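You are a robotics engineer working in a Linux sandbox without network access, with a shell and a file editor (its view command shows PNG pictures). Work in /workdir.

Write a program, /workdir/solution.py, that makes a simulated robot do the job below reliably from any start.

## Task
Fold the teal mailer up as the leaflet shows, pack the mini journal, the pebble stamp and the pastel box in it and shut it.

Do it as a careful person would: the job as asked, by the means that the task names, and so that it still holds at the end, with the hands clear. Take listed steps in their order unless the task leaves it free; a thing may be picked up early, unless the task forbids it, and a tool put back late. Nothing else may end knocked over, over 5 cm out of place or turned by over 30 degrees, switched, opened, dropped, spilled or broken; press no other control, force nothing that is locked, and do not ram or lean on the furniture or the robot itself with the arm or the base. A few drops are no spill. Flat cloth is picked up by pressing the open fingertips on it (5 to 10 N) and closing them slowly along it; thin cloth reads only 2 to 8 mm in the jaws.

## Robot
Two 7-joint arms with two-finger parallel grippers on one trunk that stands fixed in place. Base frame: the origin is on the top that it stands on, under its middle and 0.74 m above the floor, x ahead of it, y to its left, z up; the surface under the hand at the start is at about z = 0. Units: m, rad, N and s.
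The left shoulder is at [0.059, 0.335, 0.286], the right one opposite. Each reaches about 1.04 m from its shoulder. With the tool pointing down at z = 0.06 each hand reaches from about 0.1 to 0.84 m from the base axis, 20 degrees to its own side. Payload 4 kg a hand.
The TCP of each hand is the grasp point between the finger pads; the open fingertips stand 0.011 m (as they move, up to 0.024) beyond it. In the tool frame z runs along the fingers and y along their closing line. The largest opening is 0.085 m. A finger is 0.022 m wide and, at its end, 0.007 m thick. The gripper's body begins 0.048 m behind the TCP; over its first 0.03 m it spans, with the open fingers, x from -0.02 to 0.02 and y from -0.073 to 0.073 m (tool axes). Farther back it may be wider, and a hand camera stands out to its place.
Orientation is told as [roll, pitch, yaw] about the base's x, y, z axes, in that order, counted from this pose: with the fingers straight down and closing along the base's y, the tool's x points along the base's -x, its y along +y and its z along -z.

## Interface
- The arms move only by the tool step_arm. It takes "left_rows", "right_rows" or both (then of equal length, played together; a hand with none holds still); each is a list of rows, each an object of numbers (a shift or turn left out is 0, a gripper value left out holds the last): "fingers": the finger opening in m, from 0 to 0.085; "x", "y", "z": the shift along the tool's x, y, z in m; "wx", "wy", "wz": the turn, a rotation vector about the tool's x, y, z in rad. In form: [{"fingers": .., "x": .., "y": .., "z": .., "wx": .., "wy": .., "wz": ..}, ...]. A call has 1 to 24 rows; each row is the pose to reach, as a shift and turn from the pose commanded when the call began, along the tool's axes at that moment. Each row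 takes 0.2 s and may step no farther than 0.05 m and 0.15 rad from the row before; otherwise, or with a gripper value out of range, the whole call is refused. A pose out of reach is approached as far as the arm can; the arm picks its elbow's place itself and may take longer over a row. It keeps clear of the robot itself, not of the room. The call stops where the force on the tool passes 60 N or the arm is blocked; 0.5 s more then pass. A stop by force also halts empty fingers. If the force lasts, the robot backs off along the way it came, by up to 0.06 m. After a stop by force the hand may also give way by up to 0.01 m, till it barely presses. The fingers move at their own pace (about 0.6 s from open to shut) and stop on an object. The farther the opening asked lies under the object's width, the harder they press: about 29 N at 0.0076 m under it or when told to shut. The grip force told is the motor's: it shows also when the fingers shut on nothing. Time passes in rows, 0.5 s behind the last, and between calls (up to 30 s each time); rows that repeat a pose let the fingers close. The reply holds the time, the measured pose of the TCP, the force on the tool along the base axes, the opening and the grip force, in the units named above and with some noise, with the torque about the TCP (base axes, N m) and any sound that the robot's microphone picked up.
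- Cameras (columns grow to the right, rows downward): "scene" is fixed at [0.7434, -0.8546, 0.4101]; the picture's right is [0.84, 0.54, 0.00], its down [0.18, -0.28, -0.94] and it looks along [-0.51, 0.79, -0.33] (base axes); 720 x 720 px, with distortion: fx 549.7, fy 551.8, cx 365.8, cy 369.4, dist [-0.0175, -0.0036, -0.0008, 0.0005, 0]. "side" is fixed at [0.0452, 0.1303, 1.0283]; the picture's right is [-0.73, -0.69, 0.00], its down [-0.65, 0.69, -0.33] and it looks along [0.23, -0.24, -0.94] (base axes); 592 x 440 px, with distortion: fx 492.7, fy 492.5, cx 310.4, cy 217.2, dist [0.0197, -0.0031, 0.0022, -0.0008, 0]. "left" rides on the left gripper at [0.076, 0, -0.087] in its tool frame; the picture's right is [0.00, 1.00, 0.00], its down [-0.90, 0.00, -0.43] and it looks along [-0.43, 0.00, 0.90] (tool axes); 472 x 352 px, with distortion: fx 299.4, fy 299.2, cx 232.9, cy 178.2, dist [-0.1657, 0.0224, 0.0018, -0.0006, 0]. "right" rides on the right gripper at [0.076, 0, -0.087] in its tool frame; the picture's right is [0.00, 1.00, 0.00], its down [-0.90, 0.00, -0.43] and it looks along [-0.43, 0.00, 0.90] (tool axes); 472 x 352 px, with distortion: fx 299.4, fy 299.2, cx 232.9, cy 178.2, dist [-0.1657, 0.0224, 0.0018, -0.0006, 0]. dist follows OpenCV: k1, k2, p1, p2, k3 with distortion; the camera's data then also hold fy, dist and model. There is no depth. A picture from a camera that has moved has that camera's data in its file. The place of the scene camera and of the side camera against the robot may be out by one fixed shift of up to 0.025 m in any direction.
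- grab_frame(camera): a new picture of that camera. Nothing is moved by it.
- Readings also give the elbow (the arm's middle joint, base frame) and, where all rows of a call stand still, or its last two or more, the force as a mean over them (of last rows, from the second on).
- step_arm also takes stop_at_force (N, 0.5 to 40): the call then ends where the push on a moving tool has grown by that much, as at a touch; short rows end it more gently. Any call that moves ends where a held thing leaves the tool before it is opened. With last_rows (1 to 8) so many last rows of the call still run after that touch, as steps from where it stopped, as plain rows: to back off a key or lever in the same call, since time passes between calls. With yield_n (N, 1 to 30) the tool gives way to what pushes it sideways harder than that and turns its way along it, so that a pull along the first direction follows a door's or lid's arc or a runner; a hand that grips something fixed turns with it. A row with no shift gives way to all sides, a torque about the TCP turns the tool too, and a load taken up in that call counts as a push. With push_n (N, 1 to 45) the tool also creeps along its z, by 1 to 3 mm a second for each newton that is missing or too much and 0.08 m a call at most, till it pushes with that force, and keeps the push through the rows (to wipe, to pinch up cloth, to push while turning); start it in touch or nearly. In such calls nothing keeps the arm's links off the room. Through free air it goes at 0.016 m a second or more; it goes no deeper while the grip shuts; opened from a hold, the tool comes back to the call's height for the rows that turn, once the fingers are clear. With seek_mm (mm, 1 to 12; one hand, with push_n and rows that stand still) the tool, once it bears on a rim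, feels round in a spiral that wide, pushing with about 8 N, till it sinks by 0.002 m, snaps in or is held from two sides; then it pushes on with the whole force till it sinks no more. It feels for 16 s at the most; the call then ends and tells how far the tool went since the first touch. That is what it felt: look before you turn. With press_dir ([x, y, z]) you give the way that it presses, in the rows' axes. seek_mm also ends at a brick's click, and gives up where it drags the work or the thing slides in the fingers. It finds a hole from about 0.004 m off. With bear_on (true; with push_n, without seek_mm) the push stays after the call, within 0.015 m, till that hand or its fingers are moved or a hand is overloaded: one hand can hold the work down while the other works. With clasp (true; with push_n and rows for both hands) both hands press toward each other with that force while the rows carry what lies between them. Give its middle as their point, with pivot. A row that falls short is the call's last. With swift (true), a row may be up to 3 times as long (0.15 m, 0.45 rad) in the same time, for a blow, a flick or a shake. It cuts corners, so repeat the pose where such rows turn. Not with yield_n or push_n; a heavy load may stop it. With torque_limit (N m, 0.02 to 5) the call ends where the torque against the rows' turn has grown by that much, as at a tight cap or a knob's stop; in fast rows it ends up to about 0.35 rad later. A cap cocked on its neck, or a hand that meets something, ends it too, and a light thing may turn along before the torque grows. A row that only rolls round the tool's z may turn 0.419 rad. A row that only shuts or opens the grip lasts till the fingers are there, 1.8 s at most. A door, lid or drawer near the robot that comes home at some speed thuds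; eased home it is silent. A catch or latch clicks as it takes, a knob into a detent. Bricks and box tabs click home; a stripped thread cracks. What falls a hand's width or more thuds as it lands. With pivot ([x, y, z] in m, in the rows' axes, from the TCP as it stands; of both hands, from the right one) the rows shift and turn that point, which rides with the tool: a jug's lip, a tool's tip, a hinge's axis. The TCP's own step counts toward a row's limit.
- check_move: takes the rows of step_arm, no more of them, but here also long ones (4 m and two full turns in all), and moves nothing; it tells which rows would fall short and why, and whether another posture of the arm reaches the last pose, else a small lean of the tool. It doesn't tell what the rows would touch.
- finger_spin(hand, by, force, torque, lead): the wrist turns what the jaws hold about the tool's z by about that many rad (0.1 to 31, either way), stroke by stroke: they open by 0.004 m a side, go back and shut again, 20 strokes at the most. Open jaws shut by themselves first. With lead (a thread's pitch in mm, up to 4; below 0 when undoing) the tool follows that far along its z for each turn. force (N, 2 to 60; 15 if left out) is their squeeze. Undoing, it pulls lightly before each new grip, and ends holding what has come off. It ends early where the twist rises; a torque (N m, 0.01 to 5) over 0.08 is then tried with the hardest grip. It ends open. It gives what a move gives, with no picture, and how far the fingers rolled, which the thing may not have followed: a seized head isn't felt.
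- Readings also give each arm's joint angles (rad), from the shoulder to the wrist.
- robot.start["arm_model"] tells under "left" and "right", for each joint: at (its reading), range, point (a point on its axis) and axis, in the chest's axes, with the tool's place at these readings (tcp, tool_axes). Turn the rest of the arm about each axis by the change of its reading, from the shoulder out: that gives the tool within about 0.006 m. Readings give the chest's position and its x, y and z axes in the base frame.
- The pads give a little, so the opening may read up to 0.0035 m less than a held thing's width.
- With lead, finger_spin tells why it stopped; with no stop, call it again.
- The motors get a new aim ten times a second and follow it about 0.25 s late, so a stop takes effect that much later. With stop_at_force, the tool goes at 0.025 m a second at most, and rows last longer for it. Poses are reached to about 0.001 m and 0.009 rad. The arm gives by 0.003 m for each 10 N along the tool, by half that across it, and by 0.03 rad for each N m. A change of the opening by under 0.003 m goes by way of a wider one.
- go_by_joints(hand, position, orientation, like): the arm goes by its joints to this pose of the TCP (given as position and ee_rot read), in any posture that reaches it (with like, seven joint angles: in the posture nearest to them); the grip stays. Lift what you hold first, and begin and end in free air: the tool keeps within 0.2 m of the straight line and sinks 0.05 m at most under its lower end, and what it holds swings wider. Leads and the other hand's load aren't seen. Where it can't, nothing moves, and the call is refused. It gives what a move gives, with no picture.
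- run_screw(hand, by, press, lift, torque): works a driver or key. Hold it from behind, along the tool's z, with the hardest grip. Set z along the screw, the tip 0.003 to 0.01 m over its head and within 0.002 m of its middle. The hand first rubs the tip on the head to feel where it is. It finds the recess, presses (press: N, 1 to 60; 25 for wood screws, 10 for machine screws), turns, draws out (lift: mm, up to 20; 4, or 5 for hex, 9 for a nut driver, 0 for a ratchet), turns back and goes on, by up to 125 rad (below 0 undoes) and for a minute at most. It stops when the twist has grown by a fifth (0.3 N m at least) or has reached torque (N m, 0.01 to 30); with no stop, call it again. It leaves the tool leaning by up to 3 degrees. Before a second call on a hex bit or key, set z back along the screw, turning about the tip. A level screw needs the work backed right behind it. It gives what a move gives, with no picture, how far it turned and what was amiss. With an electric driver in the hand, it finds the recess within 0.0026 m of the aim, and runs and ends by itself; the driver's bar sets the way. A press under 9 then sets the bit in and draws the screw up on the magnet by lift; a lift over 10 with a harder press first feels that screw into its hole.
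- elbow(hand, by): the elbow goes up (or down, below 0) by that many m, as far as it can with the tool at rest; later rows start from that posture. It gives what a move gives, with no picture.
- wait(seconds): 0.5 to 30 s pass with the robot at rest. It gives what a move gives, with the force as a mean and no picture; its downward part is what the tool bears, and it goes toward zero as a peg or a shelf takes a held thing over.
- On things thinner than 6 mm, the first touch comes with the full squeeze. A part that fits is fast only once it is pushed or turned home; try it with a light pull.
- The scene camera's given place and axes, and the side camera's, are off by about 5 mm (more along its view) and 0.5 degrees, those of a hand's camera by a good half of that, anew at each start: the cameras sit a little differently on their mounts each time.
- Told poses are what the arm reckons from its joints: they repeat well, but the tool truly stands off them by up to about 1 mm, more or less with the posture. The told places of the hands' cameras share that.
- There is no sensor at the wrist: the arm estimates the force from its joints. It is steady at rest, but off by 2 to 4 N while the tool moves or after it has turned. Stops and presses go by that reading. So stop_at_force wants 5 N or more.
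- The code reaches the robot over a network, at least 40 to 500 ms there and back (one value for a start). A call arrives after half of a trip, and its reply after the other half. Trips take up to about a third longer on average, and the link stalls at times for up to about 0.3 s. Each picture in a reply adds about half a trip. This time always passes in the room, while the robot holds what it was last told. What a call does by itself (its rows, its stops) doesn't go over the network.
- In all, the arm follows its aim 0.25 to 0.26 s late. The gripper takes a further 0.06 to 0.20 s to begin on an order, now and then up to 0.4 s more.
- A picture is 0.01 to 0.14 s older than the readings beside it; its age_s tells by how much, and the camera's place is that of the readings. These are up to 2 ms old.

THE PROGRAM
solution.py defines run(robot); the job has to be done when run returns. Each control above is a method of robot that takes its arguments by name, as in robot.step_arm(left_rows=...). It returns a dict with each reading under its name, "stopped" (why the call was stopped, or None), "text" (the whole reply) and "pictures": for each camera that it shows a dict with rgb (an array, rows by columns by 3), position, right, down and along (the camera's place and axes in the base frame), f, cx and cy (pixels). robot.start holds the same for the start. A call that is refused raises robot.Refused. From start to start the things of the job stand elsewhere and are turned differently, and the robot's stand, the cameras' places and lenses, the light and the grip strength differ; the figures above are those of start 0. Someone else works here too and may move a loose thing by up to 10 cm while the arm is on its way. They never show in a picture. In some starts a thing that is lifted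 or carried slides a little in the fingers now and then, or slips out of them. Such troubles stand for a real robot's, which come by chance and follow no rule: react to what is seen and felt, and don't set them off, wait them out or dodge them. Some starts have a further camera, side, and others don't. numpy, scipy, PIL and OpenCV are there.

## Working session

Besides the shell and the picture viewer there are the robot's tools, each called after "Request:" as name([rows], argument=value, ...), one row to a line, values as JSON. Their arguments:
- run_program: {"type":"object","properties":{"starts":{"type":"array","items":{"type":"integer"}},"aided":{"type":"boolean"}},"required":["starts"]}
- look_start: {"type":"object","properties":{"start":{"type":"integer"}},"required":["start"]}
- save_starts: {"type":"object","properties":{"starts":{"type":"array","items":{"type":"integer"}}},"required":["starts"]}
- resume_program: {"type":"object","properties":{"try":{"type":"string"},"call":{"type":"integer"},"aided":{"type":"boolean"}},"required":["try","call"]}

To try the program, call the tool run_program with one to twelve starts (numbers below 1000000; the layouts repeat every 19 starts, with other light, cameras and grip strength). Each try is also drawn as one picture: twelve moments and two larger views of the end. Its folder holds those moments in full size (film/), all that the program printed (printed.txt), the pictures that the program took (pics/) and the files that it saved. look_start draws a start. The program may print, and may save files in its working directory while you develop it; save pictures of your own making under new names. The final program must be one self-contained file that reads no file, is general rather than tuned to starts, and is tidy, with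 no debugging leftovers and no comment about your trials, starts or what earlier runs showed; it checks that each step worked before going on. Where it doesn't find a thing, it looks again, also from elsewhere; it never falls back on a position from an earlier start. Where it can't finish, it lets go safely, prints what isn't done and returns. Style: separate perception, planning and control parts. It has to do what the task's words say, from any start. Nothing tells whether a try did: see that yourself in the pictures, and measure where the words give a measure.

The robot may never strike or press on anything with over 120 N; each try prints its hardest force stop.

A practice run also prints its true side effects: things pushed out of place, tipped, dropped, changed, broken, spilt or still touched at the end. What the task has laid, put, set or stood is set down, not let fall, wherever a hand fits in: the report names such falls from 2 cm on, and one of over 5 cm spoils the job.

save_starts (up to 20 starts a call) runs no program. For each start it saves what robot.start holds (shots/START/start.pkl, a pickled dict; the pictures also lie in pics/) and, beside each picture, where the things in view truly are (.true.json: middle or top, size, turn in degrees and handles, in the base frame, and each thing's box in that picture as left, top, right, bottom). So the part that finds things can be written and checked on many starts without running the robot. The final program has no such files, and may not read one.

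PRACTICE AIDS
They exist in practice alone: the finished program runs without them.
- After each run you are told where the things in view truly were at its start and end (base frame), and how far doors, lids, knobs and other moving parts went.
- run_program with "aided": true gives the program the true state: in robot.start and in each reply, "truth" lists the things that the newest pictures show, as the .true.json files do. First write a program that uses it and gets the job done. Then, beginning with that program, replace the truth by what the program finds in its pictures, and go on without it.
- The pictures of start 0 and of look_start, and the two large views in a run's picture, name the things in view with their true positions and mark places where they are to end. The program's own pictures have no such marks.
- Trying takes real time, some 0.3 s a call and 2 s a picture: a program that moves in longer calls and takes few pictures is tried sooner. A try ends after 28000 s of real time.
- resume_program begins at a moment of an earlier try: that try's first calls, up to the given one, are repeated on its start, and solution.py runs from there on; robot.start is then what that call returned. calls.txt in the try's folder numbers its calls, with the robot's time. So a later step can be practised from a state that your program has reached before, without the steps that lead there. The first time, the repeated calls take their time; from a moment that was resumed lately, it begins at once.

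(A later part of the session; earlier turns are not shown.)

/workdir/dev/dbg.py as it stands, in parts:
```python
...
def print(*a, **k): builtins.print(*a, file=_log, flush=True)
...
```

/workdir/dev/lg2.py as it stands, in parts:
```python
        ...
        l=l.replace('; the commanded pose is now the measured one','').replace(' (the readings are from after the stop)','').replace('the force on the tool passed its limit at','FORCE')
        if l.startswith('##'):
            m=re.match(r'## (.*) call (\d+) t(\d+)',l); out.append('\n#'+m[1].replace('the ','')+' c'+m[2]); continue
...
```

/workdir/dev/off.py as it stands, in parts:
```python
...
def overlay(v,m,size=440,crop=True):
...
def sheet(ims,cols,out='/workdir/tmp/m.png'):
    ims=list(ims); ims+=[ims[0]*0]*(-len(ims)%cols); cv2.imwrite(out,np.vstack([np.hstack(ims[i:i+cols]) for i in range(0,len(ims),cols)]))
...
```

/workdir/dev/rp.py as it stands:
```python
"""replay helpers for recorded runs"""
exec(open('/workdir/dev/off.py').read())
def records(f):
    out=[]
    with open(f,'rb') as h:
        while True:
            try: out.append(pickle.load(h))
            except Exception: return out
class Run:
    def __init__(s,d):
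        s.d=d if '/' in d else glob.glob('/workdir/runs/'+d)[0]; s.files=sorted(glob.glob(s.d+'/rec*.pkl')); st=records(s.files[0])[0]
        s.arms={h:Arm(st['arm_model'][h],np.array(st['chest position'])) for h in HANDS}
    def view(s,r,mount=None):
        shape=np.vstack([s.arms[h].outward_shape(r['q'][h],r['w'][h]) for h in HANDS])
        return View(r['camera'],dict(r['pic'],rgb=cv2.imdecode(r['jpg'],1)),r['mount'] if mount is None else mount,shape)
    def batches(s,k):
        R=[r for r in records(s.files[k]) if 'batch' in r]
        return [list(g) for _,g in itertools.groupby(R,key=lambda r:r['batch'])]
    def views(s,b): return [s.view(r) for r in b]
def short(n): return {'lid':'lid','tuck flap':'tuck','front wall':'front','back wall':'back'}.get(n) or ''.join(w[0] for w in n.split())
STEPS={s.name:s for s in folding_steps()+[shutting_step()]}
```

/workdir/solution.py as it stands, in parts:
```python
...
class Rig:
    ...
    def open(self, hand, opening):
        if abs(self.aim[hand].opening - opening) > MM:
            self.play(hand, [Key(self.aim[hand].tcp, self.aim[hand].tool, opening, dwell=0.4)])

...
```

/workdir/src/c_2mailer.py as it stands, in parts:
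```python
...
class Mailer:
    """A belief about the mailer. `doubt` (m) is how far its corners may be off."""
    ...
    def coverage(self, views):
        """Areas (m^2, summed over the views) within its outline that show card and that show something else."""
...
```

Request:
resume_program(try="022_start121", call=119, aided=true)

```text
start 121: the program ran to its end; ended at 293 s after 23 calls; force stops 0; side effects: none; picture: runs/024_start121/film.png
truly, at the start (base frame, m): teal mailer middle [0.256, -0.434, 0.002], turned -27.0 degrees; mini journal middle [0.58, -0.495, 0.015], turned 102.0 degrees; teal mailer inside top [0.257, -0.431, 0.003], turned -27.0 degrees; pebble stamp middle [0.685, -0.478, 0.016], turned 93.0 degrees; pastel box middle [0.782, -0.468, 0.015], turned 101.0 degrees; teal mailer right back ear middle [0.402, -0.412, 0.002], turned to 0.0 degrees (shut 90.0, open 0.0); teal mailer right wall top middle [0.402, -0.51, 0.002], turned to 0.0 degrees (shut 90.0, open 0.0); teal mailer right outer wall middle [0.371, -0.494, 0.002], turned to -0.0 degrees (shut 90.0, open 0.0); teal mailer right inner wall middle [0.433, -0.526, 0.002], turned to 0.0 degrees (shut 90.0, open 0.0); leaflet middle [0.57, -0.063, 0.133], turned -54.0 degrees; teal mailer right lid wing middle [0.434, -0.33, 0.002], turned to 0.0 degrees (shut 90.0, open 0.0); teal mailer right front ear middle [0.323, -0.566, 0.002], turned to -0.0 degrees (shut 90.0, open 0.0); teal mailer back wall middle [0.296, -0.356, 0.002], turned to -0.0 degrees (shut 90.0, open 0.0); teal mailer lid middle [0.335, -0.279, 0.002], turned to -0.0 degrees (shut 90.0, open 0.0); teal mailer front wall middle [0.215, -0.512, 0.002], turned to 0.0 degrees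 (shut 90.0, open 0.0); teal mailer tuck flap middle [0.373, -0.206, 0.002], turned to -0.0 degrees (shut 90.0, open 0.0)
truly, at the end (base frame, m): teal mailer middle [0.308, -0.346, 0.002], turned -31.0 degrees; mini journal middle [0.58, -0.495, 0.015], turned 102.0 degrees; teal mailer inside top [0.31, -0.342, 0.003], turned -31.0 degrees; pebble stamp middle [0.685, -0.478, 0.016], turned 93.0 degrees; pastel box middle [0.782, -0.468, 0.015], turned 101.0 degrees; teal mailer front wall middle [0.268, -0.411, 0.025], turned to 49.7 degrees (shut 90.0, open 0.0); teal mailer right front ear middle [0.372, -0.473, 0.025], turned to 0.0 degrees (shut 90.0, open 0.0); teal mailer right outer wall middle [0.419, -0.413, 0.002], turned to 0.1 degrees (shut 90.0, open 0.0); teal mailer back wall middle [0.337, -0.297, 0.033], turned to 90.0 degrees (shut 90.0, open 0.0); teal mailer lid middle [0.353, -0.271, 0.11], turned to -33.5 degrees (shut 90.0, open 0.0); teal mailer right lid wing middle [0.447, -0.328, 0.111], turned to 0.2 degrees (shut 90.0, open 0.0); teal mailer tuck flap middle [0.373, -0.238, 0.183], turned to 17.1 degrees (shut 90.0, open 0.0); leaflet middle [0.57, -0.063, 0.133], turned -54.0 degrees; teal mailer right back ear middle [0.443, -0.342, 0.032], turned to -41.2 degrees (shut 90.0, open 0.0); teal mailer right wall top middle [0.449, -0.431, 0.002], turned to 0.0 degrees (shut 90.0, open 0.0); teal mailer right inner wall middle [0.479, -0.448, 0.002], turned to 0.0 degrees (shut 90.0, open 0.0)
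truly, parts that move: teal mailer right back ear turns from 90 (shut) to 0 (open) degrees: 0 at the start, -73.7 to 0.1 on the way, -41.2 at the end; teal mailer right wall top turns from 90 (shut) to 0 (open) degrees: 0 at the start, 0 to 0 on the way, 0 at the end; teal mailer right outer wall turns from 90 (shut) to 0 (open) degrees: -0 at the start, -0 to 0.1 on the way, 0.1 at the end; teal mailer right inner wall turns from 90 (shut) to 0 (open) degrees: 0 at the start, 0 to 0 on the way, 0 at the end; teal mailer right lid wing turns from 90 (shut) to 0 (open) degrees: 0 at the start, 0 to 0.2 on the way, 0.2 at the end; teal mailer right front ear turns from 90 (shut) to 0 (open) degrees: -0 at the start, -0 to -0 on the way, 0 at the end; teal mailer back wall turns from 90 (shut) to 0 (open) degrees: -0 at the start, -0 to 159.7 on the way, 90 at the end; teal mailer lid turns from 90 (shut) to 0 (open) degrees: -0 at the start, -68.4 to 0.7 on the way, -33.5 at the end
```

```bash
cd /workdir && cat runs/024_start121/log.txt | sed 's/  */ /g; s/\[ /[/g'
```

```text
## crease the back wall call 0 t255 real 2
 margin 13 left
 fit 0.03 [-0.2 -1.5 -0.1] d0.5 | tuck=20 front=50 back=45 BOX 308 -346 -120.9
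t269.6 l at[-254 -37 128] F[0 2 2] r at[23 54 29] F[2 0 38] ["right joints allow a turn about the tool's z of: [2.967, -5.934]"]
 H38/11
t270.4 l at[-254 -37 128] F[0 2 1] r at[23 54 29] F[4 -1 46] ["right joints allow a turn about the tool's z of: [2.967, -5.934]"]
 fit 0.04 [-0.9 -1.5 -0. ] d0.6 | 
t276.4 l at[-28 -43 46] F[-11 -12 36] r at[24 54 29] F[4 1 46] ["left joints allow a turn about the tool's z of: [6.109, -1.745]"]
t285.0 l at[-24 -43 39] F[-2 -5 23] r at[24 54 29] F[3 3 50] []
t288.6 l at[-267 -45 126] F[0 2 2] r at[24 54 29] F[3 2 49] ["left joints allow a turn about the tool's z of: [5.934, -2.094]"]
 fit 0.04 [-0.4 -1.3 -0.1] d0.6 | tuck=17 lid=-34 rbe=-41 back=90
 VERDICT True 90 true 90.0
## end call 22 t291 real 83
 min -12 310 z6 yaw-47 tilt0; peb -80 392 z6 yaw-56 tilt0; pas -138 470 z6 yaw-48 tilt0
```

```bash
cd /workdir && cat src/[a-z]_*.py dev/dbg.py dev/rec.py | diff - runs/022_start121/solution.py | head -20; cat > tmp/q.py <<'EOF'
exec(open('/workdir/dev/rp.py').read())
for f in ('runs/022_start121/rec04.pkl','runs/022_start121/rec05.pkl','runs/024_start121/rec01.pkl'):
    print(f)
    last=None
    for r in records(f):
        if 'batch' in r and r['batch']!=last:
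            last=r['batch']; print(r['call'],r['q']['left'],r['q']['right'],r['w'])
EOF
python3 tmp/q.py; grep -n "Attempt" runs/022_start121/log.txt; cat runs/022_start121/printed.txt | head
```

```text
runs/022_start121/rec04.pkl
124 [ 1.492  0.75   0.885  1.677 -0.719  0.782 -1.384] [-0.724  0.342  0.031  2.342 -0.667  0.654 -0.778] {'left': 0.0, 'right': 0.0}
130 [ 1.492  0.749  0.883  1.677 -0.719  0.782 -1.384] [-0.86   0.651 -0.305  2.421 -1.056  0.23  -0.449] {'left': 0.0, 'right': 0.0}
runs/022_start121/rec05.pkl
137 [ 1.436  0.639  0.738  1.759 -0.812  0.702 -1.344] [-0.73   0.298  0.044  2.328 -0.628  0.695 -0.813] {'left': 0.0, 'right': 0.0}
143 [ 1.436  0.639  0.738  1.759 -0.812  0.702 -1.344] [-0.644  0.049 -0.063  1.845 -0.433  1.564  2.222] {'left': 0.0, 'right': 0.0848}
148 [ 1.051  0.593 -0.026  1.07  -0.272  1.023  0.59 ] [-0.531  0.086  0.087  1.599 -0.005  1.456  0.009] {'left': 0.0848, 'right': 0.0848}
149 [ 1.051  0.593 -0.026  1.07  -0.272  1.023  0.59 ] [-0.531  0.086  0.087  1.599 -0.005  1.456  0.009] {'left': 0.0848, 'right': 0.0848}
156 [ 0.944  0.733 -0.009  1.354  0.007  1.056 -2.037] [-0.766  0.377  0.045  2.276 -0.602  0.716 -0.74 ] {'left': 0.0, 'right': 0.0}
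162 [ 0.944  0.731 -0.007  1.354  0.007  1.056 -2.037] [-0.845  0.642 -0.206  2.37  -0.906  0.321 -0.492] {'left': 0.0, 'right': 0.0}
runs/024_start121/rec01.pkl
5 [ 1.499  0.754  0.894  1.681 -0.728  0.78  -1.374] [-0.744  0.34   0.002  2.344 -0.656  0.646 -0.798] {'left': 0.0, 'right': 0.0}
11 [ 1.497  0.752  0.894  1.681 -0.728  0.78  -1.374] [-0.859  0.651 -0.291  2.423 -1.077  0.243 -0.421] {'left': 0.0, 'right': 0.0}
19 [ 1.48   0.73   0.871  1.721 -0.709  0.749 -1.363] [-0.726  0.344  0.04   2.344 -0.668  0.658 -0.77 ] {'left': 0.0, 'right': 0.0}
53:Attempt 1 failed: stopped in row 10 (right hand): the force on the tool passed its limit at 60 N (the readings are from after the stop); the commanded pose is now the measured one
65:Attempt 2 failed: stopped in row 9 (right hand): the force on the tool passed its limit at 60 N (the readings are from after the stop); the commanded pose is now the measured one
77:Attempt 3 failed: stopped in row 9 (right hand): the force on the tool passed its limit at 60 N (the readings are from after the stop); the commanded pose is now the measured one
89:Attempt 4 failed: stopped in row 10 (right hand): the force on the tool passed its limit at 60 N (the readings are from after the stop); the commanded pose is now the measured one
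101:Attempt 5 failed: stopped in row 10 (right hand): the force on the tool passed its limit at 60 N (the readings are from after the stop); the commanded pose is now the measured one
```

```bash
cd /workdir && ls runs/022_start121/film runs/022_start121/pics | head -30; sed -n 45,56p runs/022_start121/log.txt; cat runs/024_start121/calls.txt | tail -24 | head -18; cat > tmp/q.py <<'EOF'
exec(open('/workdir/dev/rp.py').read())
ims=[]
for n,k in (('022_start121',4),('024_start121',1)):
    R=Run(n); b=R.batches(k)[1]
    for r in b: ims.append(overlay(R.view(r),Mailer(*r['belief']),380))
sheet(ims,4)
EOF
python3 tmp/q.py
```

```text
runs/022_start121/film:
00_0s.png
01_56s.png
02_104s.png
03_178s.png
04_204s.png
05_254s.png
06_326s.png
07_390s.png
08_431s.png
09_467s.png
10_522s.png
11_545s.png

runs/022_start121/pics:
000_left.json
000_left.png
000_right.json
000_right.png
000_scene.json
000_scene.png
000_side.json
000_side.png
001_scene.json
001_scene.png
002_side.json
002_side.png
003_left.json
003_left.png
004_right.json
   fit 0.02 [-0.4 -1.4  0. ] d0.5 | back=45 tuck=20
   VERDICT True 47 true 44.8
## crease the back wall  call 119 t254 real 611
   margin 13 left
   fit 0.03 [-0.3 -1.6 -0.1] d0.5 | 
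   H38/11
   fit 0.05 [-0.8 -1.5  0. ] d0.6 | 
   . give [0 0 0] w0 stopped in row 10 (right hand): the force on the tool passed its limit at 60 N (the readings are from after the stop); the commanded pose is now the measured one
Attempt 1 failed: stopped in row 10 (right hand): the force on the tool passed its limit at 60 N (the readings are from after the stop); the commanded pose is now the measured one
## crease the back wall  call 136 t277 real 656
   fit 0.03 [-0.5 -1.1  0.3] d0.5 | back=38 BOX 303 -369 -118.2
   L
119 255.0 s grab_frame
120 257.9 s go_by_joints
121 259.4 s go_by_joints
122 262.6 s step_arm
123 266.1 s go_by_joints
124 266.2 s grab_frame
125 266.5 s grab_frame
126 266.6 s grab_frame
127 266.8 s grab_frame
128 269.6 s step_arm
129 270.4 s step_arm
130 270.6 s grab_frame
131 270.8 s grab_frame
132 270.9 s grab_frame
133 271.1 s grab_frame
134 276.4 s step_arm
135 285.0 s wait
136 288.6 s step_arm
```

View /workdir/tmp/m.png

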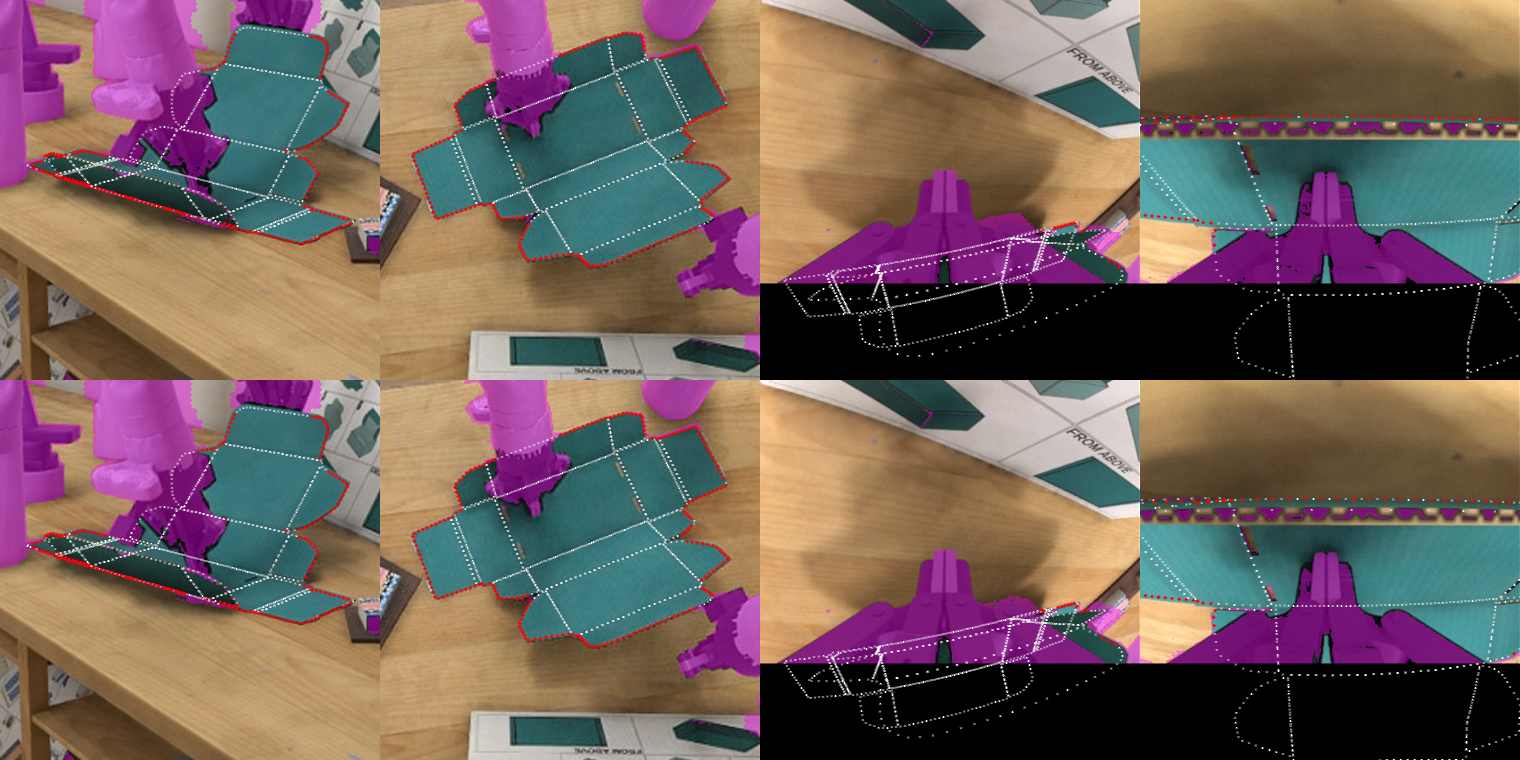

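```bash
cd /workdir && python3 dev/lg2.py runs/022_start38 runs/022_start79 | cut -c1-420
```

```text
== runs/022_start38
calibrate True 6 [1. -3.8 -0. ]  f:journal 0.88 [-1. -1.2 0. ] f:stamp 0.85 [-1. -1.8 -1.5] f:pastel 0.89 [-2.7 -0.7 1. ] f:board 0.62 [-0.8 -3.1 -0.5] calibrate True 12 [1.6 -0.4 0. ]  f:journal 0.89 [2.3 -1.9 0. ] f:stamp 0.88 [1.3 -2. -1.5] f:pastel 0.60 None f:board 0.60 [3. 2.4 -0.5] m28r lever12 m28l lever6 
#prise front wall c49 m28r lever12 BOX 308 -208 -22.7 H19/10 .in[11 0 3] w0 .lift[10 0 6] w0 front=53 VT53 
#prise tuck flap c71 m28l lever6 H31/11 .in[-15 0 3] w0 .lift[-14 -1 5] w0 tuck=54 VT55 
#raise back wall c91 m28l H27/11 back=47 tuck=21 VT48 
#crease back wall c112 m29l H23/11 back=90 lid=-40 lbe=-42 tuck=17 VT89 
#crease front wall c134 m30r rbe=-42 H18/11 rwt=2 rfe=-36 front=94 lfe=-36 VT93 
#fold right front ear c155 m29l H28/11 <0.03 2.2 -0.2 0.  > rfe=92 front=87 VT96 
#fold right back ear c176 m29l <0.04 2.1 -0.2 -0.  > H27/11 <0.05 2.1 -0. -0.1 > <0.04 2.5 -0.5 -0.  > rbe=87 back=84 VT88 
#fold left front ear c195 m-1000N SLIDE from [0.311 -0.21 -0.398] front=90 BOX 372 -248 -10.3 SLID to [0.373 -0.249 -0.18 ] t424 m30r H15/11 front=88 lfe=92 VT95 
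#fold left back ear c230 m16r H14/11 BOX 373 -250 -10.2 lbe=87 VT88 
#prise left inner wall c249 m14r H11/11 back=82 BOX 374 -253 -10.3 .in[0 -9 3] w0 .lift[0 -5 4] w0 liw=52 BOX 375 -251 -11.3 VT53 
#raise left outer wall c271 m29r H15/11 low=48 liw=29 VT49 
#iron left wall top c292 m30r H17/11 BOX 377 -253 -10.9 back=86 low=52 lwt=56 liw=31 VT52 
#roll left inner wall c313 m29r H18/11 .shut[1 0 0] w10 .[0 -1 0] w0 heard: click, click lfe=90 low=90 lwt=94 lid=-38 lbe=90 liw=86 VT87 
#prise right inner wall c335 m29l H25/11 .in[1 11 2] w0 .lift[1 1 1] w0 riw=54 BOX 378 -253 -10.8 VT54 
#raise right outer wall c358 m30l H24/11 <0.05 2.4 -1. -0.2 > riw=26 VT47 
#iron right wall top c379 m30l <0.06 2.2 -0.6 -0.  > H26/11 rwt=58 riw=32 VT61 
#roll right inner wall c400 m30l row=52 H23/11 <0.05 2.3 -0.8 -0.1 > .shut[1 1 -2] w9 .[0 0 -1] w0 heard: click, click <0.05 2.5 -1.2 -0.  > rfe=90 row=90 rwt=93 riw=86 BOX 380 -253 -10.6 VT88 
#square front wall c423 m30r rbe=90 front=90 VT88 
#fold right lid wing c436 m24l H27/11 back=90 lid=-15 rlw=91 VT90 
#fold left lid wing c458 m17r <0.07 2.4 -0. -0.2 > H17/11 <0.06 2.6 -0. -0.1 > BOX 382 -255 -10.4 <0.07 2.2 0.3 -0.4 > llw=92 BOX 382 -255 -9.2 VT82 
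#fold tuck flap c481 m29l <0.08 0.6 1.7 0.3 > liw=87 BOX 384 -253 -9.2 lwt=92 lid=-38 tuck=57 VT55 
#pack mini journal c503 L f:journal 0.88 [1.7 -2.7 0. ] m29r f:journal 0.86 [-0.9 -6.2 0. ] m29r f:journal 0.46 None .[0 0 0] w55 z29 stopped in row 10 (right hand): the force on the tool changed by as much as was asked; the commanded pose now lies on the row's line, as far along as the tool got min -6 23 z3 L f:journal 0.87 [-0.1 -0.7 0. ] m30l <0.05 -2.7 1.7 1.2 > <0.05 -3.9 1.7 0.6 > L f:journal 0.87 [0.4 -0.1 -1.
#pack pebble stamp c562 L f:stamp 0.84 [1.5 -1.7 0. ] m30l f:stamp 0.81 [0.5 -3.7 0. ] m30l <0.10 2.1 0.7 0.3 > f:stamp 0.39 None .[0 0 0] w36 z32 stopped in row 10 (left hand): the force on the tool changed by as much as was asked; the commanded pose now lies on the row's line, as far along as the tool got min -7 49 z3 yaw1; peb -5 -19 z3 L f:stamp 0.86 [-0.7 -1.8 0. ] m30l <0.07 2.2 0. 0.4 > L f:stamp 0.83 [-1.3 -1
#pack pastel box c619 L f:pastel 0.81 [2.7 -0.8 -0.5] m30l <0.08 1.7 0.4 0.5 > f:pastel 0.88 [0.9 -3.4 -0.5] m30l < BAD0.39 2.3 20.6 -4.3 > BOX 381 -274 -4.6 f:pastel 0.42 None .[0 0 0] w40 z49 stopped in row 14 (left hand): the force on the tool changed by as much as was asked; the commanded pose now lies on the row's line, as far along as the tool got min -6 50 z3 yaw1; peb -5 -55 z3 yaw-0; pas -6 12 z21 yaw-4 <0.0
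#shut lid c656 m19l <0.10 1. -0.5 -0.4 > lid=91 tuck=88 VT89 The mailer is folded, packed and shut. 
#end c679 min -7 51 z3 yaw1; peb -6 -56 z3; pas -7 6 z3 tilt32
== runs/022_start79
calibrate True 6 [0.4 -0.4 0.1]  f:journal 0.89 [-1.3 -0.2 0. ] f:stamp 0.84 [-0.5 0.1 0. ] f:pastel 0.82 [-0.8 0.9 1. ] f:board 0.59 [-0.1 -2. 1. ] calibrate True 12 [0.9 -0.1 0.3]  f:journal 0.89 [0.2 -0.7 0. ] f:stamp 0.89 [0. -1.2 0. ] f:pastel 0.88 [-0.4 -0.7 1. ] f:board 0.60 [0.6 -3.1 -0.5] m27l lever15 m-1000N 
#prise front wall c43 m27l lever15 BOX 339 326 1.7 H16/11 .in[11 3 3] w0 .lift[8 3 6] w0 front=52 BOX 337 328 2.3 VT52 
#prise tuck flap c65 m-1000N SLIDE from [0.338 0.327 0.042] BOX 347 242 10.6 SLID to [0.348 0.242 0.186] t226 m24r lever3 H33/11 .in[-13 1 3] w0 .lift[-12 1 6] w0 tuck=54 VT52 
#raise back wall c99 m26r H29/11 back=45 tuck=21 BOX 349 242 11.0 VT45 
#crease back wall c121 m30r H26/11 lbe=-42 back=90 lid=-39 tuck=17 VT88 
#crease front wall c143 m30l H21/11 lwt=2 lfe=-34 front=93 rfe=-34 BOX 345 242 12.3 VT93 
#fold right front ear c164 m20l H16/11 front=86 rbe=-42 rfe=93 VT88 
#fold right back ear c184 m-1l SLIDE from [0.346 0.242 0.217] front=90 back=86 BOX 365 248 11.2 SLID to [0.366 0.247 0.195] t456 m10l H17/11 back=83 rbe=91 VT88 
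#fold left front ear c220 m29r H30/11 lfe=91 front=86 VT86 
#fold left back ear c242 m25r H30/11 lbe=88 VT91 
#prise left inner wall c261 m29r H30/11 .in[0 -10 2] w0 .lift[1 -5 5] w0 liw=52 VT53 
#raise left outer wall c284 m30r H31/11 liw=28 low=48 BOX 366 249 10.8 VT49 
#iron left wall top c305 m30r H31/11 liw=32 lwt=50 low=52 VT48 
#roll left inner wall c326 m30r H34/11 .shut[0 0 -1] w10 .[0 0 1] w0 heard: click, click liw=91 lwt=88 low=90 lfe=90 VT89 
#prise right inner wall c349 m18l H13/11 BOX 368 251 11.2 .in[0 9 2] w0 .lift[0 5 5] w0 riw=52 BOX 372 249 12.6 VT53 
#raise right outer wall c371 m29l H17/11 row=48 riw=27 VT50 
#iron right wall top c391 m28l H18/11 BOX 374 250 12.6 back=86 row=52 rwt=56 riw=30 VT55 
#roll right inner wall c412 m29l H17/11 .shut[0 0 -1] w9 rbe=90 row=90 rwt=95 rfe=90 riw=86 VT91 
#square front wall c435 m30l <0.01 -1.6 -2.8 -0.2 > <0.02 -0.4 -2.4 -0.2 > front=90 VT89 
#fold right lid wing c448 m8l H19/11 <0.03 0.3 -2.1 -0.  > lid=-38 BOX 373 252 12.3 <0.04 0. -2.1 -0.1 > back=90 lid=-17 rlw=95 BOX 375 253 10.5 VT92 
#fold left lid wing c470 m21r H33/11 <0.05 0.5 -2.2 -0.2 > llw=92 lid=-14 rwt=93 VT92 
#fold tuck flap c493 m30r <0.04 -0.2 -2.3 0.2 > <0.06 -0.4 -3.1 0.5 > riw=87 BOX 377 250 10.3 back=85 lid=-31 rwt=92 tuck=57 VT57 
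#pack mini journal c515 L f:journal 0.73 [0.9 2.3 0. ] m29l <0.04 0.4 -2.3 0.1 > f:journal 0.83 [-0.1 -0.7 0. ] m29l <0.06 0.5 -2.2 -0.1 > BOX 377 251 11.2 f:journal 0.42 None .[0 0 0] w55 z29 stopped in row 9 (left hand): the force on the tool changed by as much as was asked; the commanded pose now lies on the row's line, as far along as the tool got min -4 18 z3 yaw-0 <0.04 0.6 -2.2 -0.  > L f:journal 0.89 [-1. 0.7
#pack pebble stamp c574 L f:stamp 0.88 [0.4 -0.9 0. ] m29l <0.04 0.3 -2.3 -0.  > f:stamp 0.83 [1.4 0.1 0. ] m29l .[0 0 0] w24 stopped in row 11 (left hand): the held thing left the tool min -5 46 z3 yaw-0 Attempt 1 failed: stopped in row 11 (left hand): the held thing left the tool 
#pack pebble stamp c594 L f:stamp 0.71 [0.2 -1.5 0.5] m29l <0.04 0.2 -2.6 -0.1 > f:stamp 0.67 [-0.6 2.5 0.5] m29l .[0 0 0] w62 stopped in row 14 (left hand): the force on the tool changed by as much as was asked; the commanded pose now lies on the row's line, as far along as the tool got min -5 46 z3 yaw-0; peb -62 382 z0 yaw38 tilt12 Attempt 2 failed: the left hand met something on its way to the pebble stamp 
#pack pebble stamp c610 L f:stamp 0.75 [-0.1 0.6 0. ] m29l <0.04 0.1 -2.6 -0.1 > f:stamp 0.73 [-0.1 0.6 0. ] m29l <0.06 0.4 -2.1 0.1 > f:stamp 0.36 None .[0 0 0] w36 z34 stopped in row 10 (left hand): the force on the tool changed by as much as was asked; the commanded pose now lies on the row's line, as far along as the tool got min -5 46 z3 yaw-0; peb -2 -23 z3 yaw1 L f:stamp 0.84 [-0.3 -0.5 0. ] m30r <0.05 -0.1 -2
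#pack pastel box c686 L f:pastel 0.87 [0. 0.4 1. ] m29l <0.04 0.5 -2.3 -0.2 > f:pastel 0.74 [1.1 0.4 1. ] m29l < BAD0.12 0.4 -2.2 -0.  > f:pastel 0.54 None .[0 0 0] w40 z50 stopped in row 14 (left hand): the force on the tool changed by as much as was asked; the commanded pose now lies on the row's line, as far along as the tool got min -5 46 z3; peb -2 -40 z3; pas -1 -4 z22 L f:pastel 0.76 [0.2 0.5 2.5] min -5 46 z3
#shut lid c724 m30r <0.04 -1. -2.3 -0.2 > back=91 lid=91 tuck=88 VT94 The mailer is folded, packed and shut. 
#end c747 min -5 47 z3; peb -2 -40 z3; pas -2 -3 z3 tilt31
```

```bash
cd /workdir && for s in 99 182 222 244 265 58; do echo "== $s"; python3 dev/lg2.py runs/022_start$s | grep -E '^#(iron|roll)|Attempt' | grep -v '^#pack' | head -7 | cut -c1-300; done
```

```text
== 99
#fold right front ear c168 m7r SLIDE from [0.255 -0.212 -1.369] <0.04 -1.4 -1.3 -0.1 lfe:-5/-40> lid=-36 back=77 lbe=-42 BOX 308 -339 -51.6 tilt1 SLID to [0.306 -0.339 -0.902] t435 m-1000N Attempt 1 failed: no room to fold the right front ear 
#iron left wall top c342 m30r H19/11 back=84 low=51 lwt=52 liw=33 BOX 424 -189 39.7 VT52 
#roll left inner wall c363 m30r H18/11 .shut[1 1 -1] w10 .[1 -1 0] w0 heard: click, click lbe=90 low=90 lwt=92 liw=87 VT90 
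#iron right wall top c430 m29l H27/11 BOX 425 -188 39.9 riw=32 rwt=56 row=52 VT54 
#roll right inner wall c451 m24l H28/11 .shut[-1 -1 1] w10 heard: click, click riw=86 rwt=94 row=90 BOX 427 -188 40.3 VT88 
== 182
#prise tuck flap c64 m-13l lever89 SLIDE from [0.378 0.295 -0.461] BOX 367 264 -7.8 SLID to [0.367 0.263 -0.136] t216 m-29r lever1 Attempt 1 failed: no room to prise the tuck flap 
#iron left wall top c314 m30r H29/11 liw=32 lwt=54 low=52 back=86 VT49 
#roll left inner wall c335 m30r H31/11 .shut[0 -1 -1] w9 liw=86 lwt=93 low=90 VT89 
#iron right wall top c402 m30l H18/11 rwt=58 riw=31 VT56 
#roll right inner wall c423 m29l row=52 H18/11 BOX 419 207 8.5 .shut[1 1 -1] w10 .[0 1 0] w0 heard: click, click row=90 rwt=95 riw=86 VT90 
== 222
#iron left wall top c294 m30r H19/11 low=52 back=86 lwt=57 liw=32 VT57 
#roll left inner wall c315 m29r H19/11 BOX 376 -239 -9.3 .shut[-1 0 -1] w9 .[-1 -1 0] w0 heard: click, click lfe=90 low=90 lwt=95 liw=86 VT89 
#iron right wall top c380 m30l H28/11 rwt=59 riw=32 BOX 378 -239 -9.8 VT58 
#roll right inner wall c401 m30l row=52 H28/11 .shut[0 -1 -1] w9 .[-1 0 -1] w0 heard: click, click rfe=90 row=90 rwt=93 riw=86 lid=-38 BOX 378 -243 -10.6 VT88 
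== 244
#iron left wall top c305 m29l H28/11 low=53 lwt=46 liw=31 BOX 361 -307 -146.8 VT41 
#roll left inner wall c326 m29l H27/11 .shut[2 -1 -3] w9 <0.05 -0.7 1.3 -0.3 lwt:90/46 liw:90/64> back=84 liw=64 lfe=88 L L <0.05 -0.1 2. -0.2 low:-6/53 lwt:101/46 liw:90/64> VF-6 Attempt 1 failed: couldn't roll the left inner wall 
#roll left inner wall c359 m29l < BAD0.12 -0. 1.9 -0.1 low:-6/53 lwt:101/46 liw:90/64> < BAD0.12 -0. 1.9 -0.1 low:-6/53 lwt:101/46 liw:90/64> L <0.08 -0.1 1.3 -0.2 low:-3/53 lwt:76/46> H26/11 < BAD0.13 -0.1 0.9 0.  low:-3/53 lwt:76/46> .shut[0 -1 -4] w9 <0.05 -1.2 1. -0.3 lwt:90/45 liw:90/66> lbe=87
#roll left inner wall c405 m29l < BAD0.13 0.4 1.8 0.2 low:-6/53 lwt:101/45 liw:90/66> < BAD0.13 0.4 1.8 0.2 low:-6/53 lwt:101/45 liw:90/66> L <0.09 0.1 1.1 0.1 low:-4/53 lwt:76/45> H28/11 < BAD0.14 0.1 1.1 0.1 low:-4/53 lwt:76/45> .shut[-1 0 -1] w9 <0.06 0.1 1.3 -0.  lwt:90/45 liw:90/66> front=86 L 
#roll left inner wall c451 m29l < BAD0.13 0.7 1.9 0.1 low:-6/53 lwt:101/45 liw:90/66> < BAD0.13 0.7 1.9 0.1 low:-6/53 lwt:101/45 liw:90/66> L <0.09 0.4 1.1 -0.1 low:-5/53 lwt:75/45> H28/11 <0.05 0.1 1.5 0.2 liw:28/66> .shut[1 0 -2] w9 <0.06 0. 1.4 -0.2 lwt:90/44 liw:90/66> lbe=86 lwt=44 BOX 364 -307
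#roll left inner wall c497 m29l < BAD0.13 0.5 1.9 0.1 low:-6/53 lwt:101/44 liw:90/66> < BAD0.13 0.5 1.9 0.1 low:-6/53 lwt:101/44 liw:90/66> L <0.09 0.2 1.3 -0.  low:-4/53 lwt:76/44 liw:46/66> H27/11 < BAD0.14 0.1 1.3 0.1 low:-4/53 lwt:76/44 liw:46/66> .shut[0 0 -1] w9 <0.05 -1.1 1.1 -0.3 lwt:90/42 l
== 265
#prise front wall c49 m27r lever15 BOX 254 -146 29.2 H26/11 .in[0 0 0] w0 stopped in row 7 (left hand): FORCE 60 N Attempt 1 failed: stopped in row 7 (left hand): FORCE 60 N 
#prise tuck flap c103 m-25l lever1 SLIDE from [0.249 -0.151 0.492] BOX 256 -208 -24.7 SLID to [0.257 -0.208 -0.433] t282 m7l lever5 H35/11 .in[-13 0 2] w0 .lift[1 1 0] w0 tuck=8 L L VF7 Attempt 1 failed: couldn't prise the tuck flap 
#iron left wall top c391 m20r H16/11 liw=33 lwt=56 low=52 back=86 VT54 
#roll left inner wall c412 m29r H17/11 .shut[0 0 -1] w9 .[0 0 1] w0 heard: click, click liw=86 lwt=95 low=90 BOX 312 -241 14.3 VT89 
#iron right wall top c477 m29l H29/11 rwt=59 riw=30 VT53 
#roll right inner wall c498 m28l row=52 H30/11 .shut[0 0 -1] w10 .[0 1 -1] w0 heard: click, click rfe=90 rwt=93 riw=86 row=90 BOX 312 -244 14.5 VT88 
== 58
#crease back wall c128 m3r SLIDE from [0.018 -0.126 0.258] SLID to [0.018 -0.126 0.258] t322 m3r H26/11 <0.05 -2.3 1.2 0.5 > .[0 0 0] w0 stopped in row 22 (left hand): FORCE 60 N Attempt 1 failed: stopped in row 22 (left hand): FORCE 60 N 
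#fold right front ear c190 m-1000N SLIDE from [0.118 -0.111 0.701] SLID to [0.118 -0.111 0.701] t418 m-1000N Attempt 1 failed: no room to fold the right front ear 
#iron left wall top c354 m30l <0.04 0. -0.2 -0.1 rlw:-0/-46> H30/11 <0.04 0. 0.3 0.  rlw:-0/-46> low=50 lwt=34 liw=33 L L VT39 
#roll left inner wall c386 m29r <0.06 0.9 -0.4 0.2 lwt:54/34> H28/11 <0.05 1.1 -0.2 0.3 lwt:53/34> .shut[3 12 10] w36 .[0 0 0] w35 stopped in row 11 (right hand): FORCE 60 N Attempt 1 failed: stopped in row 11 (right hand): FORCE 60 N 
#roll left inner wall c406 <0.05 0.5 -0.8 0.1 lwt:90/34 liw:90/66> low=52 liw=66 back=62 BOX 240 -74 47.4 L L <0.06 0.7 -0.8 0.  low:-2/52 lwt:100/34 liw:90/66> VF-2 m29r <0.05 0.8 -0.5 0.2 liw:38/66> H29/11 <0.04 0.7 -0.3 0.2 liw:38/66> .shut[2 11 9] w35 .[0 0 0] w0 stopped in row 12 (right hand): 
#roll left inner wall c440 <0.06 -1.2 -1. -0.6 lwt:90/32 liw:90/68 rlw:0/-46> lwt=32 liw=68 BOX 246 -82 47.3 L L <0.06 0.5 -0.9 0.2 lwt:101/32 liw:90/68> VF-3 m29r <0.05 0.7 -0.7 0.1 lwt:51/32 liw:38/68> H27/11 <0.04 0.5 -0.1 0.3 lwt:51/32 liw:37/68> .shut[2 11 8] w36 .[0 0 0] w45 stopped in row 24 
#roll left inner wall c474 <0.05 0.4 -1.1 0.2 lwt:90/34 liw:90/68> lwt=34 back=65 BOX 251 -88 47.4 L L <0.06 0.6 -0.7 0.3 low:-4/52 lwt:101/34 liw:90/68> VF-4 m29r <0.04 0.9 -0.3 0.2 lwt:55/34 liw:34/68> H28/11 <0.04 0.7 0.1 0.4 liw:32/68> .shut[2 10 10] w35 .[0 0 0] w44 stopped in row 24 (left hand
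```

```bash
cd /workdir && sed -i "s/^        if l.startswith('##'):/        l=re.sub(r'stopped in row \\\\d+ \\\\(\\\\w+ hand\\\\): the force on the tool changed.*tool got','TOUCH',l).replace('give [0 0 0] ','')\n        if l.startswith('##'):/" dev/lg2.py && for s in 38 79 99 182 222; do echo "== $s"; python3 dev/lg2.py runs/022_start$s | grep -E '^#(pack|shut|end)' | sed -E 's/<0\.0[0-9] [^>]*>//g; s/ +/ /g'; done
```

```text
== 38
#pack mini journal c503 L f:journal 0.88 [1.7 -2.7 0. ] m29r f:journal 0.86 [-0.9 -6.2 0. ] m29r f:journal 0.46 None . w55 z29 TOUCH min -6 23 z3 L f:journal 0.87 [-0.1 -0.7 0. ] m30l L f:journal 0.87 [0.4 -0.1 -1. ] min -7 50 z3 yaw1 
#pack pebble stamp c562 L f:stamp 0.84 [1.5 -1.7 0. ] m30l f:stamp 0.81 [0.5 -3.7 0. ] m30l <0.10 2.1 0.7 0.3 > f:stamp 0.39 None . w36 z32 TOUCH min -7 49 z3 yaw1; peb -5 -19 z3 L f:stamp 0.86 [-0.7 -1.8 0. ] m30l L f:stamp 0.83 [-1.3 -1.9 0. ] min -8 50 z3 yaw1; peb -6 -55 z3 
#pack pastel box c619 L f:pastel 0.81 [2.7 -0.8 -0.5] m30l f:pastel 0.88 [0.9 -3.4 -0.5] m30l < BAD0.39 2.3 20.6 -4.3 > BOX 381 -274 -4.6 f:pastel 0.42 None . w40 z49 TOUCH min -6 50 z3 yaw1; peb -5 -55 z3 yaw-0; pas -6 12 z21 yaw-4 L f:pastel 0.82 [-3. -1.7 -3. ] min -6 50 z3 yaw1; peb -5 -55 z3; pas -8 7 z3 yaw-1 tilt34 
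#shut lid c656 m19l <0.10 1. -0.5 -0.4 > lid=91 tuck=88 VT89 The mailer is folded, packed and shut. 
#end c679 min -7 51 z3 yaw1; peb -6 -56 z3; pas -7 6 z3 tilt32
== 79
#pack mini journal c515 L f:journal 0.73 [0.9 2.3 0. ] m29l f:journal 0.83 [-0.1 -0.7 0. ] m29l BOX 377 251 11.2 f:journal 0.42 None . w55 z29 TOUCH min -4 18 z3 yaw-0 L f:journal 0.89 [-1. 0.7 1. ] m30r L f:journal 0.87 [-0.8 -1.1 1. ] min -5 46 z3 yaw-0 
#pack pebble stamp c574 L f:stamp 0.88 [0.4 -0.9 0. ] m29l f:stamp 0.83 [1.4 0.1 0. ] m29l . w24 stopped in row 11 (left hand): the held thing left the tool min -5 46 z3 yaw-0 Attempt 1 failed: stopped in row 11 (left hand): the held thing left the tool 
#pack pebble stamp c594 L f:stamp 0.71 [0.2 -1.5 0.5] m29l f:stamp 0.67 [-0.6 2.5 0.5] m29l . w62 TOUCH min -5 46 z3 yaw-0; peb -62 382 z0 yaw38 tilt12 Attempt 2 failed: the left hand met something on its way to the pebble stamp 
#pack pebble stamp c610 L f:stamp 0.75 [-0.1 0.6 0. ] m29l f:stamp 0.73 [-0.1 0.6 0. ] m29l f:stamp 0.36 None . w36 z34 TOUCH min -5 46 z3 yaw-0; peb -2 -23 z3 yaw1 L f:stamp 0.84 [-0.3 -0.5 0. ] m30r BOX 383 223 11.1 L f:stamp 0.85 [-0.2 -0.7 -0.5] m31r BOX 386 204 10.7 L f:stamp 0.80 [-1.2 -0.8 -0.5] min -5 46 z3; peb -2 -40 z3 
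#pack pastel box c686 L f:pastel 0.87 [0. 0.4 1. ] m29l f:pastel 0.74 [1.1 0.4 1. ] m29l < BAD0.12 0.4 -2.2 -0. > f:pastel 0.54 None . w40 z50 TOUCH min -5 46 z3; peb -2 -40 z3; pas -1 -4 z22 L f:pastel 0.76 [0.2 0.5 2.5] min -5 46 z3; peb -2 -40 z3; pas -2 -3 z3 tilt32 
#shut lid c724 m30r back=91 lid=91 tuck=88 VT94 The mailer is folded, packed and shut. 
#end c747 min -5 47 z3; peb -2 -40 z3; pas -2 -3 z3 tilt31
== 99
#pack mini journal c556 L f:journal 0.53 None L f:journal 0.91 [-0.6 -0.6 0. ] m30r f:journal 0.88 [-0.6 -0.6 0. ] m30r f:journal 0.45 None .[1 1 3] w55 z29 min -3 23 z3 yaw-0 L f:journal 0.88 [-1.6 -0.4 -0.5] m31l BOX 430 -190 41.6 L f:journal 0.85 [-1.6 -0.8 -0.5] min -2 51 z3 yaw-1 
#pack pebble stamp c619 L f:stamp 0.87 [-0.5 -1. 0. ] m30r f:stamp 0.86 [-0.5 -0. 0. ] m30r f:stamp 0.37 None . w36 z34 TOUCH min -3 51 z3 yaw-0; peb -4 -21 z3 yaw-0 L f:stamp 0.81 [1.1 -0.3 -0.5] m31l BOX 436 -197 41.1 L f:stamp 0.79 [2. 0.6 -0.5] m30r lid=-30 BOX 443 -204 41.0 L f:stamp 0.80 [1.4 -0.1 0. ] min -3 50 z3; peb -3 -47 z3 yaw1 
#pack pastel box c697 L f:pastel 0.73 [0.7 -0.5 -0.5] m30r f:pastel 0.90 [0.7 -0.5 -0.5] m30r < BAD0.15 -0.2 2. 0.2 > f:pastel 0.53 None . w40 z43 TOUCH min -3 50 z3 yaw-0; peb -3 -47 z3 yaw1; pas -4 -2 z14 yaw1 tilt1 L f:pastel 0.91 [1.5 0.7 -0.5] min -3 53 z3 yaw1; peb -4 -49 z3 yaw-0; pas -4 -2 z3 yaw-0 
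#shut lid c738 m29r tuck=84 lid=95 back=87 VT90 The mailer is folded, packed and shut. 
#end c761 min -3 53 z3 yaw1; peb -3 -48 z3 yaw-0; pas -4 -2 z3 yaw-0
== 182
#pack mini journal c526 L f:journal 0.79 [4.5 -3.5 0.5] m30l f:journal 0.87 [-1.3 1.4 0.5] m30l f:journal 0.46 None . w55 z28 TOUCH min -8 20 z3 L f:journal 0.86 [1.5 -1.7 -0.5] m31r L f:journal 0.88 [1. -0.3 -0.5] min -8 46 z3 
#pack pebble stamp c585 L f:stamp 0.88 [-1.2 0.9 -1. ] m30l f:stamp 0.79 [-0.2 0.9 -1. ] m30l f:stamp 0.34 None . w36 z34 TOUCH min -7 46 z3; peb -5 -22 z3 L f:stamp 0.85 [-0.1 0.7 -0.5] m31r L f:stamp 0.84 [-0.9 0.3 -0.5] min -7 46 z3 yaw-0; peb -4 -57 z3 yaw-0 
#pack pastel box c643 L f:pastel 0.90 [-1.2 1.8 1.5] m30l f:pastel 0.73 [-0.1 0.6 0. ] m30l < BAD0.14 -1.1 -1.4 -0.6 > f:pastel 0.43 None . w40 z39 TOUCH min -7 46 z3 yaw-0; peb -4 -58 z3 yaw-0; pas -3 -9 z9 yaw-1 L f:pastel 0.92 [-0.5 1. 0.5] min -8 50 z3 yaw-0; peb -4 -58 z3 yaw-0; pas -3 -10 z3 yaw-1 
#shut lid c682 m30r BOX 421 207 8.5 back=91 lid=91 tuck=88 VT86 The mailer is folded, packed and shut. 
#end c705 min -7 50 z3 yaw-0; peb -4 -58 z3 yaw-0; pas -3 -10 z3 yaw-1
== 222
#pack mini journal c504 L f:journal 0.85 [-1.1 -1.7 0. ] m29r f:journal 0.87 [-1.1 -1.7 0. ] m29r f:journal 0.46 None . w55 z30 TOUCH min -6 18 z3 yaw-0 L f:journal 0.88 [-0.3 -0.6 -0.5] m30l L f:journal 0.87 [0.2 -1.2 -0.5] min -5 48 z3 yaw-1 
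#pack pebble stamp c563 L f:stamp 0.86 [0.4 -0.9 0. ] m29r lid=-34 BOX 394 -223 -23.9 f:stamp 0.83 [0.4 0.1 0. ] m29r f:stamp 0.35 None . w36 z34 TOUCH min -6 48 z3 yaw-1; peb -5 -23 z3 yaw-0 L f:stamp 0.84 [1. -0.8 0. ] m31l BOX 379 -253 -24.2 L f:stamp 0.86 [1.4 -0.7 0. ] m30l BOX 366 -281 -24.5 L f:stamp 0.85 [1.6 -0.4 0. ] min -7 48 z3 yaw-0; peb -4 -28 z3 
#pack pastel box c639 L f:pastel 0.90 [-0.2 0.7 1. ] m26r lid=-36 f:pastel 0.88 [-0.2 0.7 -0.5] m29r < BAD0.28 0.3 12.3 -1.9 > BOX 374 -285 -28.4 f:pastel 0.50 None . w40 z50 TOUCH min -8 47 z3 yaw-2; peb -7 -31 z3 yaw1; pas -2 -6 z22 yaw-2 L f:pastel 0.65 [-0.1 -1.1 5. ] min -8 47 z3 yaw-1; peb -6 -30 z3 yaw1; pas -2 -1 z3 yaw-1 tilt46 
#shut lid c676 m27r back=91 lid=91 tuck=88 BOX 376 -288 -27.6 VT90 The mailer is folded, packed and shut. 
#end c700 min -8 48 z3 yaw-0; peb -7 -31 z3 yaw1; pas -2 -1 z3 yaw-0 tilt45
```

```bash
cd /workdir && cat > tmp/q.py <<'EOF'
exec(open('/workdir/dev/rp.py').read())
ims=[]
for n in ('022_start38','022_start182'):
    R=Run(n)
    for k in range(len(R.files)):
        B=R.batches(k)
        if B and B[0][0]['tag']=='pack pastel box':
            for b in B:
                if b[0]['loaded'] and len(b)>2:
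                    for r in b:
                        v=R.view(r); m=Mailer(r['place'],r['belief'][1]); print(n,r['camera'],m.coverage([v])); ims.append(overlay(v,m,380))
sheet(ims,4)
EOF
python3 tmp/q.py
```

```text
022_start38 scene [0.026 0.003]
022_start38 side [0.01  0.002]
022_start38 left [0.012 0.003]
022_start38 right [0.002 0.   ]
022_start182 scene [0.023 0.002]
022_start182 side [0.019 0.002]
022_start182 left [0.012 0.003]
022_start182 right [0. 0.]
```

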